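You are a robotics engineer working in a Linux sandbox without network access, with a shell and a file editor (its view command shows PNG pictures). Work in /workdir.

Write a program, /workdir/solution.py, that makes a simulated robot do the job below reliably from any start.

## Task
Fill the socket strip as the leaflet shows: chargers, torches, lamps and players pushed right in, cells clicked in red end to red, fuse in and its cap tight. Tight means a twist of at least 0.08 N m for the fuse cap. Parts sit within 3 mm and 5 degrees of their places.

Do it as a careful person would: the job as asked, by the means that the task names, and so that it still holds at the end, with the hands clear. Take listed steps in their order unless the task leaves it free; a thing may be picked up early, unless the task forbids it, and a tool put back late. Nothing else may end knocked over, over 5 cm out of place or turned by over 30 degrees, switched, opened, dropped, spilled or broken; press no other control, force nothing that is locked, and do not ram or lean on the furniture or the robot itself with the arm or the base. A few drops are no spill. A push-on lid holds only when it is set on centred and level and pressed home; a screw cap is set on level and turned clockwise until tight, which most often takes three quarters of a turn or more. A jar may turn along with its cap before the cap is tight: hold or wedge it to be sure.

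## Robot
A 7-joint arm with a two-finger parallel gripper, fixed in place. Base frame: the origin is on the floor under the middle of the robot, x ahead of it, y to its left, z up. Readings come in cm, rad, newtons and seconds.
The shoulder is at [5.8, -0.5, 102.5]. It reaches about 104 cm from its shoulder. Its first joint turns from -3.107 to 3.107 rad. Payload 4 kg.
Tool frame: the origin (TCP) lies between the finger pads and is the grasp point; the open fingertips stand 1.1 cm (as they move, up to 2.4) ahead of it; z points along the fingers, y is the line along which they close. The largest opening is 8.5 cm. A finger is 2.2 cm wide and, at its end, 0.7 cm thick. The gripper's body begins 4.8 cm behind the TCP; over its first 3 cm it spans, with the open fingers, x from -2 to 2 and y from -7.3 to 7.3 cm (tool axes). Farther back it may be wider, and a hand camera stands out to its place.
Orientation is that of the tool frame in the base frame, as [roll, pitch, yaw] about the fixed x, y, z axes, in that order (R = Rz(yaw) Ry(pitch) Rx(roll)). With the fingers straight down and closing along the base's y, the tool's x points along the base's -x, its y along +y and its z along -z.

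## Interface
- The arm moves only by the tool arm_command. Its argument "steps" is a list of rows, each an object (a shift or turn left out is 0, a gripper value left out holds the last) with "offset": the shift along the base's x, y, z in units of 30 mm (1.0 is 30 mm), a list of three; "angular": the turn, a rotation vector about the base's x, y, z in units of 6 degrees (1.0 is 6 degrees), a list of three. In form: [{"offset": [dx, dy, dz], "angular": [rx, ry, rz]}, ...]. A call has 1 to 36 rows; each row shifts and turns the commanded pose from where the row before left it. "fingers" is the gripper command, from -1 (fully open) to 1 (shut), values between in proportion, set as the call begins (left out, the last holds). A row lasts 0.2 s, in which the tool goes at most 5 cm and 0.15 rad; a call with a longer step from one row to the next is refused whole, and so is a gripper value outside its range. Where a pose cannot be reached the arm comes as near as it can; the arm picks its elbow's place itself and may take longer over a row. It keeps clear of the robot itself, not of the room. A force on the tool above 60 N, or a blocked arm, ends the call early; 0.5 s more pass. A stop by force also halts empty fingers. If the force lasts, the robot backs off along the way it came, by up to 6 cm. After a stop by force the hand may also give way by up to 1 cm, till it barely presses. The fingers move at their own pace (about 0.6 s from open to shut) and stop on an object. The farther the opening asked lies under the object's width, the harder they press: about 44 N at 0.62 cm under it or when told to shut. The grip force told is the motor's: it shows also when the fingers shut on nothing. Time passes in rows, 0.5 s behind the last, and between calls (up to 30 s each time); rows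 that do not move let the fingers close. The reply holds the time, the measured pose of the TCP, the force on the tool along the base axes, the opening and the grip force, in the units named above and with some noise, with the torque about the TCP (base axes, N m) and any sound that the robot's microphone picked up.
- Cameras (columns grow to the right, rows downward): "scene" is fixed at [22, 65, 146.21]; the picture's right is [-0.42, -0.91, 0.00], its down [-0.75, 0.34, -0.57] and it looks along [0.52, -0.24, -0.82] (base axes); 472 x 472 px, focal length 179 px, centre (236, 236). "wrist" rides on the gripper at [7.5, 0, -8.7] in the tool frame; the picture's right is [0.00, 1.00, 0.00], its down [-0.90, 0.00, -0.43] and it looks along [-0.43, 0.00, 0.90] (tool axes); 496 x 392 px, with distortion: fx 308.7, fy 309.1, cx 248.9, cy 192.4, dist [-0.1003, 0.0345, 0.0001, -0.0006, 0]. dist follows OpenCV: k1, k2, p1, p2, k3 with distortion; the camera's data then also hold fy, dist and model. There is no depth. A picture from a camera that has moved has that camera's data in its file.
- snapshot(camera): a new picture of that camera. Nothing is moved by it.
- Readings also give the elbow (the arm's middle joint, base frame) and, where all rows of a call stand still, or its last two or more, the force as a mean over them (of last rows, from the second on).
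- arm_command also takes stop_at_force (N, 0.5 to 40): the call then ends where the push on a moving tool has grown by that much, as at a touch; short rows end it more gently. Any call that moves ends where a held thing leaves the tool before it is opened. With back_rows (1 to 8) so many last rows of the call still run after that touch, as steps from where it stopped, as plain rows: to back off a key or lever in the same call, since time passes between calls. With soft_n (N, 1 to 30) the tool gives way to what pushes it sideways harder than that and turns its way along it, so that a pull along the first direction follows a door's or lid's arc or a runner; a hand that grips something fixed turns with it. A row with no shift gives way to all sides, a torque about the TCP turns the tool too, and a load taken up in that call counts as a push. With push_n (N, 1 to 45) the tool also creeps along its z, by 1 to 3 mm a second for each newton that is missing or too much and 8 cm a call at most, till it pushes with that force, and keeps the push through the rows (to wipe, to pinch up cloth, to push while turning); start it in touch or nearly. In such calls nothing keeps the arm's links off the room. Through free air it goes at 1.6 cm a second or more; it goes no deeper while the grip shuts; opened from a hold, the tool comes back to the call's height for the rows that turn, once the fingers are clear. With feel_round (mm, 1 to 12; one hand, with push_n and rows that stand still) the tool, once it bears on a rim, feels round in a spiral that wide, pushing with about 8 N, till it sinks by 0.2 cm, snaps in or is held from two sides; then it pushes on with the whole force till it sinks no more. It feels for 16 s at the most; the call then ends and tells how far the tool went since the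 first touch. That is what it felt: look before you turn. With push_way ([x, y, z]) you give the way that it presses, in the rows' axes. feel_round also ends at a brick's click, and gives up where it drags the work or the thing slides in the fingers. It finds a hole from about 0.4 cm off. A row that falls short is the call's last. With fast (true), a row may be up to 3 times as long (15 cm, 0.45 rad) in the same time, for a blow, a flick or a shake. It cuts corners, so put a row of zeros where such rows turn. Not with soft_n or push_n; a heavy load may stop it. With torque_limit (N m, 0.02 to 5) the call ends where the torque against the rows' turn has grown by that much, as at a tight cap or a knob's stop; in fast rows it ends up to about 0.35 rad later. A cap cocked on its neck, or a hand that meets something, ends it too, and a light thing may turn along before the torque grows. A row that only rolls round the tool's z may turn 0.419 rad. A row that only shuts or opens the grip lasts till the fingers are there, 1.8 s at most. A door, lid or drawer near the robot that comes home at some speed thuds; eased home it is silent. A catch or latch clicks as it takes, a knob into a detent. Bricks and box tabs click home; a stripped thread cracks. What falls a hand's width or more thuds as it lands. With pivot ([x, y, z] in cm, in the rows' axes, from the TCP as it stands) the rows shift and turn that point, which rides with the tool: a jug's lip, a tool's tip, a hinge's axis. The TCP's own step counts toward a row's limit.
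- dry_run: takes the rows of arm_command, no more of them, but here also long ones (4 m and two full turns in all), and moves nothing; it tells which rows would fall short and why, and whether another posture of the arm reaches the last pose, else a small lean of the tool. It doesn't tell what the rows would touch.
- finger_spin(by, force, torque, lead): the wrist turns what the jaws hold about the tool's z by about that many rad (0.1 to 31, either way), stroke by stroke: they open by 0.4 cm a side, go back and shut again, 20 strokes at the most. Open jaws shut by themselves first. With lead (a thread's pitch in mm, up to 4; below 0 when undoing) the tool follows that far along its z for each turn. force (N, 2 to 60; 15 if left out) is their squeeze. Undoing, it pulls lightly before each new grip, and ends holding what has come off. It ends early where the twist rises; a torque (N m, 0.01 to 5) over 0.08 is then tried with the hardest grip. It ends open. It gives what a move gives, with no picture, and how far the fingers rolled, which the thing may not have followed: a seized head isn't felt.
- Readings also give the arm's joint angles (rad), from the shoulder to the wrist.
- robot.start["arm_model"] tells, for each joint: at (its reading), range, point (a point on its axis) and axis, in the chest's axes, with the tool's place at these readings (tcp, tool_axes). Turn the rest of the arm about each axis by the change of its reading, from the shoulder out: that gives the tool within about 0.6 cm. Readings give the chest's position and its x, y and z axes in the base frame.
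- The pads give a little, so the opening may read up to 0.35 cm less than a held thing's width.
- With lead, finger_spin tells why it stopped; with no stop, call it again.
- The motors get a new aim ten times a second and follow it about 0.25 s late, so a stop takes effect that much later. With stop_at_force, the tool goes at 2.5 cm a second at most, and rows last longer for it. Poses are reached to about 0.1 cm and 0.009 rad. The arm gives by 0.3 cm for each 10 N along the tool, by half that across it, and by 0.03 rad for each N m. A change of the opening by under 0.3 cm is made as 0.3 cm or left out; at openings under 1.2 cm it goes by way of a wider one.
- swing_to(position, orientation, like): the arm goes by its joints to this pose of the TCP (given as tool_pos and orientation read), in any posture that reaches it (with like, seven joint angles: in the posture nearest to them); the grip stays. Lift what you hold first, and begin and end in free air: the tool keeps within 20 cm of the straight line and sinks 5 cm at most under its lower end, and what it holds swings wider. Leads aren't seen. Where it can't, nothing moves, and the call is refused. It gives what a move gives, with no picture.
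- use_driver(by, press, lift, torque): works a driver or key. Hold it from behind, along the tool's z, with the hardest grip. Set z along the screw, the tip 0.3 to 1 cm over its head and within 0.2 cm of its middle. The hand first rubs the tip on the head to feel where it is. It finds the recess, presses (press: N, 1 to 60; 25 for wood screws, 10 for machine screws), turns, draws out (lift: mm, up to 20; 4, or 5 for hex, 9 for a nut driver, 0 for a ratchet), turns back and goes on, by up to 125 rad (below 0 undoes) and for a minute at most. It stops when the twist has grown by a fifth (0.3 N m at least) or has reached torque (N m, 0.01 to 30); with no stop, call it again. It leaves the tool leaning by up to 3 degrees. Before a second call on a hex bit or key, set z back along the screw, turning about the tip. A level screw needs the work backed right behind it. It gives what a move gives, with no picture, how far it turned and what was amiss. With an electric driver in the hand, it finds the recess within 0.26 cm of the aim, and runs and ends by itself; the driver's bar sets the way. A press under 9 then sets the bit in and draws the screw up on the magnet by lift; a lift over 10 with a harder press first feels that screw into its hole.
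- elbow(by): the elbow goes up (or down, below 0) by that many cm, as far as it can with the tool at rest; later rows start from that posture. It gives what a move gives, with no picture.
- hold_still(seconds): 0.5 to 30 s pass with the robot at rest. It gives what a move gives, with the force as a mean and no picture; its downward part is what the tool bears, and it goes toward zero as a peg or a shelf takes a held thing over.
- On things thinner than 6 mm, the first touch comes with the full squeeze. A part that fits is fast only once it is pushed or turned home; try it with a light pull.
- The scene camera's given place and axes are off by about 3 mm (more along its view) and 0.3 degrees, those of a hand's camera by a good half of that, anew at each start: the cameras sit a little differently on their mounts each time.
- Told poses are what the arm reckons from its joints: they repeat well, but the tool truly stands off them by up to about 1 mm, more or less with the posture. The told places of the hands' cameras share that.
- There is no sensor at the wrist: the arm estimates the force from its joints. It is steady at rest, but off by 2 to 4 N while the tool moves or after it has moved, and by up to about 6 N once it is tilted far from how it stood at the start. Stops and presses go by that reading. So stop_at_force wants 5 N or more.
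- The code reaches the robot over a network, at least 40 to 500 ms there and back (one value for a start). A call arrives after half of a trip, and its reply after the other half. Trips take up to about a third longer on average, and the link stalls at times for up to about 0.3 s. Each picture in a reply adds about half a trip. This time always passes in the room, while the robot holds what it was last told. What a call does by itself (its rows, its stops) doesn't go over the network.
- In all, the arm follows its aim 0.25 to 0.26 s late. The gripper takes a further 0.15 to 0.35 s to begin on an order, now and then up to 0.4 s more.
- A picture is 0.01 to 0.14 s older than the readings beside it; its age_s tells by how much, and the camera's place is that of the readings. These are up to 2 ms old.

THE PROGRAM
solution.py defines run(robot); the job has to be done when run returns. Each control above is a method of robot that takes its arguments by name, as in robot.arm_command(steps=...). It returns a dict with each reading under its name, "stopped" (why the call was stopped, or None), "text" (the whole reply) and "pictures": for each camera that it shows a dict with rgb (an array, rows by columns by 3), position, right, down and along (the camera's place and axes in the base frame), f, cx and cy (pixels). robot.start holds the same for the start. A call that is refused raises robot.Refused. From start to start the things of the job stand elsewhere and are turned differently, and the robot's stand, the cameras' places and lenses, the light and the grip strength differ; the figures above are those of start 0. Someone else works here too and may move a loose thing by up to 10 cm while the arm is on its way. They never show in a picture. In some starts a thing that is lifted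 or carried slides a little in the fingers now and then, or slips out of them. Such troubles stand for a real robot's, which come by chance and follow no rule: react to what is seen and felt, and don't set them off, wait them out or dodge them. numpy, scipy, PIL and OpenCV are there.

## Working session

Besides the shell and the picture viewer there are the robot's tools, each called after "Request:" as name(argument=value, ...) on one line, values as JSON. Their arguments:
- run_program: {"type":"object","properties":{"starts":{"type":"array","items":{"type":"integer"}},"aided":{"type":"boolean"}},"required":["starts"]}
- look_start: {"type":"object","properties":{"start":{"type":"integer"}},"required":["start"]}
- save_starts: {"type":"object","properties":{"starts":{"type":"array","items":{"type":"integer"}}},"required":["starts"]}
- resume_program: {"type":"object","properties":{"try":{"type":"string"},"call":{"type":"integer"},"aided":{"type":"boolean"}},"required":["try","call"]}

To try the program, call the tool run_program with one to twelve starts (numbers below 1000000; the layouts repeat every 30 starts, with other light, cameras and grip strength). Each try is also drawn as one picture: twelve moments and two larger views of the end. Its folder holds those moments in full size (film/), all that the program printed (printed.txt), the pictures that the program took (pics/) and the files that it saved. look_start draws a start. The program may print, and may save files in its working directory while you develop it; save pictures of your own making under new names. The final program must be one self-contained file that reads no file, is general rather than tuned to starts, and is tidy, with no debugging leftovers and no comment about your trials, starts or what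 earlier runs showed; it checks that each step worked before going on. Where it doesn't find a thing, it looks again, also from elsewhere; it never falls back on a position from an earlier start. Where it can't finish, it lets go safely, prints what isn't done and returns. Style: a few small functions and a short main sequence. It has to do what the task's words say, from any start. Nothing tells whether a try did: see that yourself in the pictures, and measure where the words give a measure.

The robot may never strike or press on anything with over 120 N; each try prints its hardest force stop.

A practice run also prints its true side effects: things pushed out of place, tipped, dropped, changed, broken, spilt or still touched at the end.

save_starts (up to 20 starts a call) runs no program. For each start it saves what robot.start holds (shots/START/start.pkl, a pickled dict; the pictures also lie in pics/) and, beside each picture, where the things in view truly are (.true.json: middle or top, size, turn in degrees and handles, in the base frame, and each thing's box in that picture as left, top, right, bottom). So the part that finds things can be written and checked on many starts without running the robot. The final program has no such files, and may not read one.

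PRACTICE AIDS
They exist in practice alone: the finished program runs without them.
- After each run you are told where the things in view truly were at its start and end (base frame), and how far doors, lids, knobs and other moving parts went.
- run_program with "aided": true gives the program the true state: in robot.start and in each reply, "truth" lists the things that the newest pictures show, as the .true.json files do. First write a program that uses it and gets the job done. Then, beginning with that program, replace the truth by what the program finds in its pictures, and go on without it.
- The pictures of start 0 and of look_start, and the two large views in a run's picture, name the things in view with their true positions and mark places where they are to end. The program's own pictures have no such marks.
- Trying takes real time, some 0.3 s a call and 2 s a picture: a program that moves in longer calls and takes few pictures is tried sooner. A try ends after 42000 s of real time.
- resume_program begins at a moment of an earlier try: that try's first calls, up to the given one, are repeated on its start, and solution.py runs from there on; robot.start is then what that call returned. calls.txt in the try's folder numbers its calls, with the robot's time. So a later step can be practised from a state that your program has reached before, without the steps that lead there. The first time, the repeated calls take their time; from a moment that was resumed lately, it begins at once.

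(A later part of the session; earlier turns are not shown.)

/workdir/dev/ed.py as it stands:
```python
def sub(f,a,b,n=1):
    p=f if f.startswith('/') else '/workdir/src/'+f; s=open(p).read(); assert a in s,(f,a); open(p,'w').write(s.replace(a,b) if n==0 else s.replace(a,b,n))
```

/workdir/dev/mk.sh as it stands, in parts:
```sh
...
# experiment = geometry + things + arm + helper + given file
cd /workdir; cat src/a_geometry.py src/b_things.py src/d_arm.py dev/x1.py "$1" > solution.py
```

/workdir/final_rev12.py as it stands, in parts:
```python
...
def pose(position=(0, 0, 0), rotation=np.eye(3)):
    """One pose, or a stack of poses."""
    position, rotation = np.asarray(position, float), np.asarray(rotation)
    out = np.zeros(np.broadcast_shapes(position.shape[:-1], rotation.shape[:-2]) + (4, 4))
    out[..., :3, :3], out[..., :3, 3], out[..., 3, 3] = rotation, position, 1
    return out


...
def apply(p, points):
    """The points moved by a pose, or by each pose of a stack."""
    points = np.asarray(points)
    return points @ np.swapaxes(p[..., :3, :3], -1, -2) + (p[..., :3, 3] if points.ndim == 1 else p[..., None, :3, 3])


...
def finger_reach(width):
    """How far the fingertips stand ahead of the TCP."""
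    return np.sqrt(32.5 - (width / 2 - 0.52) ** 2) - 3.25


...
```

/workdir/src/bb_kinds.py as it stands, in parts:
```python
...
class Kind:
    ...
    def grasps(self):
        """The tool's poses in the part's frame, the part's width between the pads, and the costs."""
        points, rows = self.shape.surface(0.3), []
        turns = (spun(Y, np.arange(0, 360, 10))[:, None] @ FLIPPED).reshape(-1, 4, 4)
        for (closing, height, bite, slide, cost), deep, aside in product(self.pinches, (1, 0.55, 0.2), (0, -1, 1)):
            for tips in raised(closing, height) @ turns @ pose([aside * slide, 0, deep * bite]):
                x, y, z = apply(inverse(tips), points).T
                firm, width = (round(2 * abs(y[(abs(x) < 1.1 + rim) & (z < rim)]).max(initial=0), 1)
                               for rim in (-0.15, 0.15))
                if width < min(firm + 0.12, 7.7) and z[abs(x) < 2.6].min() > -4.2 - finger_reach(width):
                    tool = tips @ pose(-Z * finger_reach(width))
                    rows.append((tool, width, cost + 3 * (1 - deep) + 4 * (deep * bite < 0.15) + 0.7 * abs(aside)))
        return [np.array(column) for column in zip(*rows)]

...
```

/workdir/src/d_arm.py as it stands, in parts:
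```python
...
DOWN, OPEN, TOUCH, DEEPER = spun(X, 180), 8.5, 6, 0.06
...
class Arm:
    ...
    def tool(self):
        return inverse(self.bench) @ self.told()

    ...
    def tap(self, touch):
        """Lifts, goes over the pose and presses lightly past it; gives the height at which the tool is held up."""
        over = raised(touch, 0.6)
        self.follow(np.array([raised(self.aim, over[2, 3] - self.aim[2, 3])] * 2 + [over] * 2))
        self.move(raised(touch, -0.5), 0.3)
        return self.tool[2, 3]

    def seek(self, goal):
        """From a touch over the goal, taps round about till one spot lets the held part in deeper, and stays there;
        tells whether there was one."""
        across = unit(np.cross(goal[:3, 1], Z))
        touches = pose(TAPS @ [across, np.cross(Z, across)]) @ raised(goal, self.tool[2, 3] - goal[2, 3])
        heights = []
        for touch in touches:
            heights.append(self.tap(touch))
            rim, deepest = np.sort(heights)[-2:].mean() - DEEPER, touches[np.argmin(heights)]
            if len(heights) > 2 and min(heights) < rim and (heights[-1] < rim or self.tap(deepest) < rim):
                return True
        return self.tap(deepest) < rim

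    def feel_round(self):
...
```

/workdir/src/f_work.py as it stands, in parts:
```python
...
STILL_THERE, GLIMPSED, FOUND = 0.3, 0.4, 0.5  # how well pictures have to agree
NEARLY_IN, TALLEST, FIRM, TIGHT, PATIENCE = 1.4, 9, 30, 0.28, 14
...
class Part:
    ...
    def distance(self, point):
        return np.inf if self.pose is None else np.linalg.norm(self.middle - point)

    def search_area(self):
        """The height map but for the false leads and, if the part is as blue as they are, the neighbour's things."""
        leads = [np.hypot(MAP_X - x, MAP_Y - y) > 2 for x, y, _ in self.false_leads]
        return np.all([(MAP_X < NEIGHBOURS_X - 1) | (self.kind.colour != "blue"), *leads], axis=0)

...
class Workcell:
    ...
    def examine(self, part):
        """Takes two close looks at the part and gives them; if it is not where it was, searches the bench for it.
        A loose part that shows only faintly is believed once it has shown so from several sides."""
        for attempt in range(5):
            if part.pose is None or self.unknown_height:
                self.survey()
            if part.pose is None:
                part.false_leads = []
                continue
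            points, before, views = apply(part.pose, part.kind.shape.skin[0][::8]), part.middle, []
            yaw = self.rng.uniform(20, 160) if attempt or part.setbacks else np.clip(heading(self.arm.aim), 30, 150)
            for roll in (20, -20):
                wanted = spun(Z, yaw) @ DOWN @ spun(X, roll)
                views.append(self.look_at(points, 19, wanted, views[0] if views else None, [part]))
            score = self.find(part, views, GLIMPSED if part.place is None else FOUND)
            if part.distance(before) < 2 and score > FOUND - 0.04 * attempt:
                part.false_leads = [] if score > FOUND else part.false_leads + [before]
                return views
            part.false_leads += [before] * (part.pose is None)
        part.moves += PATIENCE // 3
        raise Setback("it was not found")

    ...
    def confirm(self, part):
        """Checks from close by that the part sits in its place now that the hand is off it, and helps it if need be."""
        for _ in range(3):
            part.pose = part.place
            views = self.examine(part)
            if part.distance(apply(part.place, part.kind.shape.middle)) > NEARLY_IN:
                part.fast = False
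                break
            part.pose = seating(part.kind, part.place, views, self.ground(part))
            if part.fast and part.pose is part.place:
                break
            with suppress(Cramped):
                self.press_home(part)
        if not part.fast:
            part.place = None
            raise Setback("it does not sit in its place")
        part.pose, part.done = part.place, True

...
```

```bash
cd /workdir && cat dev/ed.py && python - <<'EOF'
exec(open('/workdir/dev/ed.py').read())
sub('bb_kinds.py','''                    tool = tips @ pose(-Z * finger_reach(width))
                    rows.append((tool, width, cost + 3 * (1 - deep) + 4 * (deep * bite < 0.15) + 0.7 * abs(aside)))
''','''                    shallow = 3 * (1 - deep) + np.interp(deep * bite, (0.1, 0.3), (4, 0))
                    rows.append((tips @ pose(-Z * finger_reach(width)), width, cost + shallow + 0.7 * abs(aside)))
''')
sub('d_arm.py','''            if len(heights) > 2 and min(heights) < rim and (heights[-1] < rim or self.tap(deepest) < rim):
                return True
        return self.tap(deepest) < rim
''','''            spot = touch if heights[-1] < rim else deepest
            if len(heights) > 2 and min(heights) < rim and (spot is touch or self.tap(spot) < rim):
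                outward = (spot - goal)[:3, 3] @ across
                if abs(outward) > 0.2 and self.tool[2, 3] > rim - 2 * DEEPER:
                    self.follow_slope(spot, pose(0.2 * np.sign(outward) * across))
                return True
        return self.tap(deepest) < rim

    def follow_slope(self, spot, step):
        """A spot that is only just deeper may be the brim of a hole: taps on, step by step, while that leads deeper."""
        height = self.tool[2, 3]
        while (deeper := self.tap(step @ spot)) < height - 0.02:
            spot, height = step @ spot, deeper
        self.tap(spot)
''')
sub('f_work.py','''    def search_area(self):''','''    def in_place(self):
        return self.place is not None and self.distance(apply(self.place, self.kind.shape.middle)) < NEARLY_IN

    def search_area(self):''')
sub('f_work.py','GLIMPSED if part.place is None else FOUND','FOUND if part.in_place() else GLIMPSED')
sub('f_work.py','if part.distance(apply(part.place, part.kind.shape.middle)) > NEARLY_IN:','if not part.in_place():')
EOF
diff -r src src_old15; awk 'length>120' src/*.py; sed -n 30,60p dev/ptest.py; cat dev/tbay.py | head -30
```

```text
def sub(f,a,b,n=1):
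    p=f if f.startswith('/') else '/workdir/src/'+f; s=open(p).read(); assert a in s,(f,a); open(p,'w').write(s.replace(a,b) if n==0 else s.replace(a,b,n))
diff -r src/bb_kinds.py src_old15/bb_kinds.py
40,41c40,41
<                     shallow = 3 * (1 - deep) + np.interp(deep * bite, (0.1, 0.3), (4, 0))
<                     rows.append((tips @ pose(-Z * finger_reach(width)), width, cost + shallow + 0.7 * abs(aside)))
---
>                     tool = tips @ pose(-Z * finger_reach(width))
>                     rows.append((tool, width, cost + 3 * (1 - deep) + 4 * (deep * bite < 0.15) + 0.7 * abs(aside)))
diff -r src/d_arm.py src_old15/d_arm.py
180,184c180
<             spot = touch if heights[-1] < rim else deepest
<             if len(heights) > 2 and min(heights) < rim and (spot is touch or self.tap(spot) < rim):
<                 outward = (spot - goal)[:3, 3] @ across
<                 if abs(outward) > 0.2 and self.tool[2, 3] > rim - 2 * DEEPER:
<                     self.follow_slope(spot, pose(0.2 * np.sign(outward) * across))
---
>             if len(heights) > 2 and min(heights) < rim and (heights[-1] < rim or self.tap(deepest) < rim):
187,193d182
< 
<     def follow_slope(self, spot, step):
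<         """A spot that is only just deeper may be the brim of a hole: taps on, step by step, while that leads deeper."""
<         height = self.tool[2, 3]
<         while (deeper := self.tap(step @ spot)) < height - 0.02:
<             spot, height = step @ spot, deeper
<         self.tap(spot)
diff -r src/f_work.py src_old15/f_work.py
27,29d26
<     def in_place(self):
<         return self.place is not None and self.distance(apply(self.place, self.kind.shape.middle)) < NEARLY_IN
< 
178c175
<             score = self.find(part, views, FOUND if part.in_place() else GLIMPSED)
---
>             score = self.find(part, views, GLIMPSED if part.place is None else FOUND)
348c345
<             if not part.in_place():
---
>             if part.distance(apply(part.place, part.kind.shape.middle)) > NEARLY_IN:
                        break
                    s+=' %s w%.1f>'%(desc(tool),w)
                    if np.allclose(place,goal): s+='G'; break
                    s+='seat' if p.kind.is_seat(place) else 'tab(%.0f,%.0f)'%tuple(place[:2,3]); p.pose=p.kind.levelled(place)
                if top or s.count('>')>1 or 'NO' in s: out.append(p.name.split()[0 if p.name!='fuse cap' else 1]+':'+s)
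            p.pose,p.place,p.done=goal,goal,True
    return '%d%s '%(i,'ab'[flip])+' | '.join(out)
import re
if __name__=='__main__':
    ids=eval(sys.argv[2]) if len(sys.argv)>2 else range(30)
    with Pool(2) as pl:
        for r in pl.imap(sim,[(i,f,sys.argv[1]) for i in ids for f in eval(sys.argv[3] if len(sys.argv)>3 else '(0,1)')]): print(r,flush=True)
exec(open('/workdir/dev/ptest.py').read().split("def sim")[0])
for i in range(30):
    c,steps=layout(i,0)
    for st in steps[:3]:
        for p in st: p.pose=p.place=p.goals[0][0]; p.done=True
    cells=steps[3]; bays=[g for g,_ in cells[0].goals]; g,w,own=cells[0].kind.grasps; row=[]
    for k in range(4):
        for n,p in enumerate(cells): p.pose=p.kind.levelled(bays[n])
        s=''
        for bold in (False,True):
            tools,co=Planner(c.arm,cells[0].kind,c.obstacles(cells[k]),bold).holds(bays[k],g,w,True); co=co+own
            j=np.unravel_index(co.argmin(),co.shape); s+='%4.1f %-8s'%(co.min(),desc(tools[j]) if co.min()<np.inf else '')
        row.append(s)
    print('%2d'%i,' | '.join(row))
```

```bash
cd /workdir && ls && cmp solution.py final_rev12.py && echo same && wc -l solution.py && diff -r src src_old15 | head -150
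```

```text
dev
final_rev12.py
final_rev8.py
kin.py
pics
runs
shots
solution.py
src
src_old10
src_old11
src_old12
src_old13
src_old14
src_old15
src_old4
src_old5
src_old6
src_old7
src_old8
src_old9
start0
tab.py
same
1810 solution.py
diff -r src/bb_kinds.py src_old15/bb_kinds.py
40,41c40,41
<                     shallow = 3 * (1 - deep) + np.interp(deep * bite, (0.1, 0.3), (4, 0))
<                     rows.append((tips @ pose(-Z * finger_reach(width)), width, cost + shallow + 0.7 * abs(aside)))
---
>                     tool = tips @ pose(-Z * finger_reach(width))
>                     rows.append((tool, width, cost + 3 * (1 - deep) + 4 * (deep * bite < 0.15) + 0.7 * abs(aside)))
diff -r src/d_arm.py src_old15/d_arm.py
180,184c180
<             spot = touch if heights[-1] < rim else deepest
<             if len(heights) > 2 and min(heights) < rim and (spot is touch or self.tap(spot) < rim):
<                 outward = (spot - goal)[:3, 3] @ across
<                 if abs(outward) > 0.2 and self.tool[2, 3] > rim - 2 * DEEPER:
<                     self.follow_slope(spot, pose(0.2 * np.sign(outward) * across))
---
>             if len(heights) > 2 and min(heights) < rim and (heights[-1] < rim or self.tap(deepest) < rim):
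187,193d182
< 
<     def follow_slope(self, spot, step):
<         """A spot that is only just deeper may be the brim of a hole: taps on, step by step, while that leads deeper."""
<         height = self.tool[2, 3]
<         while (deeper := self.tap(step @ spot)) < height - 0.02:
<             spot, height = step @ spot, deeper
<         self.tap(spot)
diff -r src/f_work.py src_old15/f_work.py
27,29d26
<     def in_place(self):
<         return self.place is not None and self.distance(apply(self.place, self.kind.shape.middle)) < NEARLY_IN
< 
178c175
<             score = self.find(part, views, FOUND if part.in_place() else GLIMPSED)
---
>             score = self.find(part, views, GLIMPSED if part.place is None else FOUND)
348c345
<             if not part.in_place():
---
>             if part.distance(apply(part.place, part.kind.shape.middle)) > NEARLY_IN:
```

```bash
cd /workdir && cat dev/build.py && cat dev/ptest.py | head -80 && sed -n 150,200p src/d_arm.py && sed -n 20,50p src/bb_kinds.py
```

```text
import glob,sys
s=''.join(open(f).read() for f in sorted(glob.glob('/workdir/src/*.py')))
for extra in sys.argv[1:]: s+=open(f'/workdir/dev/{extra}.py').read()
open('/workdir/solution.py','w').write(s); compile(s,'solution.py','exec'); print(len(s.splitlines()),'lines')
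exec(open('/workdir/dev/layouts.py').read().split("if __name__")[0])
from multiprocessing import Pool
def layout(i,flip):
    B,T=things(i); steps=leaflet(); c=Workcell(Fake(i),[p for s in steps for p in s]); c.arm.bench=B; c.unknown_height=0
    T.setdefault('fuse cap',(np.array([28.0,-8.5,1.85]),0,0))
    for p in c.parts:
        k=p.kind; mid=k.shape.middle
        if p.name=='fuse': p.pose=k.seats[0]; continue
        if p.name.startswith('cell'): p.pose=k.levelled(k.seats[2*int(p.name[-1])-2+flip]); p.home=p.pose; continue
        ce,t,y=next(v for n,v in T.items() if n.startswith('fuse cap' if p.name=='fuse cap' else p.name.split()[0]))
        if 'torch' in p.name and t>45: R=spun(Z,y+180*(1-flip))@spun(Y,t)
        elif t>45: R=spun(Z,y)@spun(X,t*(1-2*flip))
        else: R=spun(Z,y)@spun(X,t*(1-2*flip))
        p.pose=k.levelled(pose(ce)@R@pose(-mid))
    return c,steps
def desc(at): return "l%.0f/s%.0f"%(angle(at[:3,2],-Z),abs(90-angle(at[:3,1],Z)))
def sim(a):
    i,flip,pat=a; c,steps=layout(i,flip); out=[]
    for step in steps:
        for p in sorted(step,key=lambda p:p.toppled()+2*('lamp' in p.name)):
            goal=c.goals(p)[0]; s=''; top=p.toppled() and 'cell' not in p.name
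            if re.search(pat,p.name) and (top or not flip):
                for n in range(5):
                    try: (tool,_,w),place=Planner(c.arm,p.kind,c.obstacles(p)).first_move(p.pose,goal,True,np.zeros)
                    except Setback as e:
                        s+=' NOWAY'; near=sorted([o for o in c.parts if not o.done and o is not p],key=lambda o:np.linalg.norm(o.middle-p.middle))[:3]
                        for k in (1,2,3):
                            try: Planner(c.arm,p.kind,c.obstacles(p,*near[:k])).first_move(p.pose,goal,True,np.zeros); s+='(ok without %s)'%[o.name for o in near[:k]]; break
                            except Setback: pass
                        break
                    s+=' %s w%.1f>'%(desc(tool),w)
                    if np.allclose(place,goal): s+='G'; break
                    s+='seat' if p.kind.is_seat(place) else 'tab(%.0f,%.0f)'%tuple(place[:2,3]); p.pose=p.kind.levelled(place)
                if top or s.count('>')>1 or 'NO' in s: out.append(p.name.split()[0 if p.name!='fuse cap' else 1]+':'+s)
            p.pose,p.place,p.done=goal,goal,True
    return '%d%s '%(i,'ab'[flip])+' | '.join(out)
import re
if __name__=='__main__':
    ids=eval(sys.argv[2]) if len(sys.argv)>2 else range(30)
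    with Pool(2) as pl:
        for r in pl.imap(sim,[(i,f,sys.argv[1]) for i in ids for f in eval(sys.argv[3] if len(sys.argv)>3 else '(0,1)')]): print(r,flush=True)

    def grip(self, width):
        self.follow(self.aim[None], fingers=float(np.clip(1 - 2 * width / OPEN, -1, 1)))

    def lower(self, goal, gently):
        """Goes straight to the goal and stops at a touch. Before the slow last stretch it corrects its aim."""
        back = (self.aim - goal)[:3, 3]
        near = pose(unit(back) * np.clip(np.linalg.norm(back) - 0.7, 0, gently)) @ goal
        if not self.follow(np.concatenate([between(self.aim, near, 0.5), [near]]), stop_at_force=TOUCH):
            return False
        self.commanded = self.told()
        path = np.concatenate([between(self.aim, near, 0.5), between(near, goal, 0.17)])
        return self.follow(path, stop_at_force=TOUCH)

    def tap(self, touch):
        """Lifts, goes over the pose and presses lightly past it; gives the height at which the tool is held up."""
        over = raised(touch, 0.6)
        self.follow(np.array([raised(self.aim, over[2, 3] - self.aim[2, 3])] * 2 + [over] * 2))
        self.move(raised(touch, -0.5), 0.3)
        return self.tool[2, 3]

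    def seek(self, goal):
        """From a touch over the goal, taps round about till one spot lets the held part in deeper, and stays there;
        tells whether there was one."""
        across = unit(np.cross(goal[:3, 1], Z))
        touches = pose(TAPS @ [across, np.cross(Z, across)]) @ raised(goal, self.tool[2, 3] - goal[2, 3])
        heights = []
        for touch in touches:
            heights.append(self.tap(touch))
            rim, deepest = np.sort(heights)[-2:].mean() - DEEPER, touches[np.argmin(heights)]
            spot = touch if heights[-1] < rim else deepest
            if len(heights) > 2 and min(heights) < rim and (spot is touch or self.tap(spot) < rim):
                outward = (spot - goal)[:3, 3] @ across
                if abs(outward) > 0.2 and self.tool[2, 3] > rim - 2 * DEEPER:
                    self.follow_slope(spot, pose(0.2 * np.sign(outward) * across))
                return True
        return self.tap(deepest) < rim

    def follow_slope(self, spot, step):
        """A spot that is only just deeper may be the brim of a hole: taps on, step by step, while that leads deeper."""
        height = self.tool[2, 3]
        while (deeper := self.tap(step @ spot)) < height - 0.02:
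            spot, height = step @ spot, deeper
        self.tap(spot)

    def feel_round(self):
        """Lets the robot feel, with a light push, for the hole or the neck that the held part fits; ends at a touch."""
        self.call(self.robot.arm_command, None, steps=[{}] * 3, push_n=8, feel_round=4, push_way=[0, 0, -1])
        self.move(raised(self.aim, -2.5), 0.2, stop_at_force=TOUCH)

    def press(self, force, lowest=0):
                 push=0, entry=0.45, drop=0, play=0, head=0):
        self.shape, self.colour, self.twins, self.pinches = shape, colour, twins, pinches
        self.lean, self.push, self.entry, self.drop, self.play, self.head = lean, push, entry, drop, play, head
        self.rests, self.lying = (np.array([raised(p, -apply(p, shape.corners)[:, 2].min()) for p in ways])
                                  for ways in (rests, lying))
        self.seats = np.reshape(seats, (-1, 4, 4))
        body = next(points for own, points in shape.solids if own == colour)
        self.anchor, self.size = (body.min(0) + body.max(0)) / 2, np.median(np.ptp(body, axis=0))

    @cached_property
    def grasps(self):
        """The tool's poses in the part's frame, the part's width between the pads, and the costs."""
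        points, rows = self.shape.surface(0.3), []
        turns = (spun(Y, np.arange(0, 360, 10))[:, None] @ FLIPPED).reshape(-1, 4, 4)
        for (closing, height, bite, slide, cost), deep, aside in product(self.pinches, (1, 0.55, 0.2), (0, -1, 1)):
            for tips in raised(closing, height) @ turns @ pose([aside * slide, 0, deep * bite]):
                x, y, z = apply(inverse(tips), points).T
                firm, width = (round(2 * abs(y[(abs(x) < 1.1 + rim) & (z < rim)]).max(initial=0), 1)
                               for rim in (-0.15, 0.15))
                if width < min(firm + 0.12, 7.7) and z[abs(x) < 2.6].min() > -4.2 - finger_reach(width):
                    shallow = 3 * (1 - deep) + np.interp(deep * bite, (0.1, 0.3), (4, 0))
                    rows.append((tips @ pose(-Z * finger_reach(width)), width, cost + shallow + 0.7 * abs(aside)))
        return [np.array(column) for column in zip(*rows)]

    def passage(self, at, width):
        """How far apart the fingers must be to pass between the part's top and where it has this width."""
        return np.maximum(width, self.head * (at[2, 2] > 0.5))

    def is_seat(self, place):
        return any(np.allclose(place, seat) for seat in self.seats)
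```

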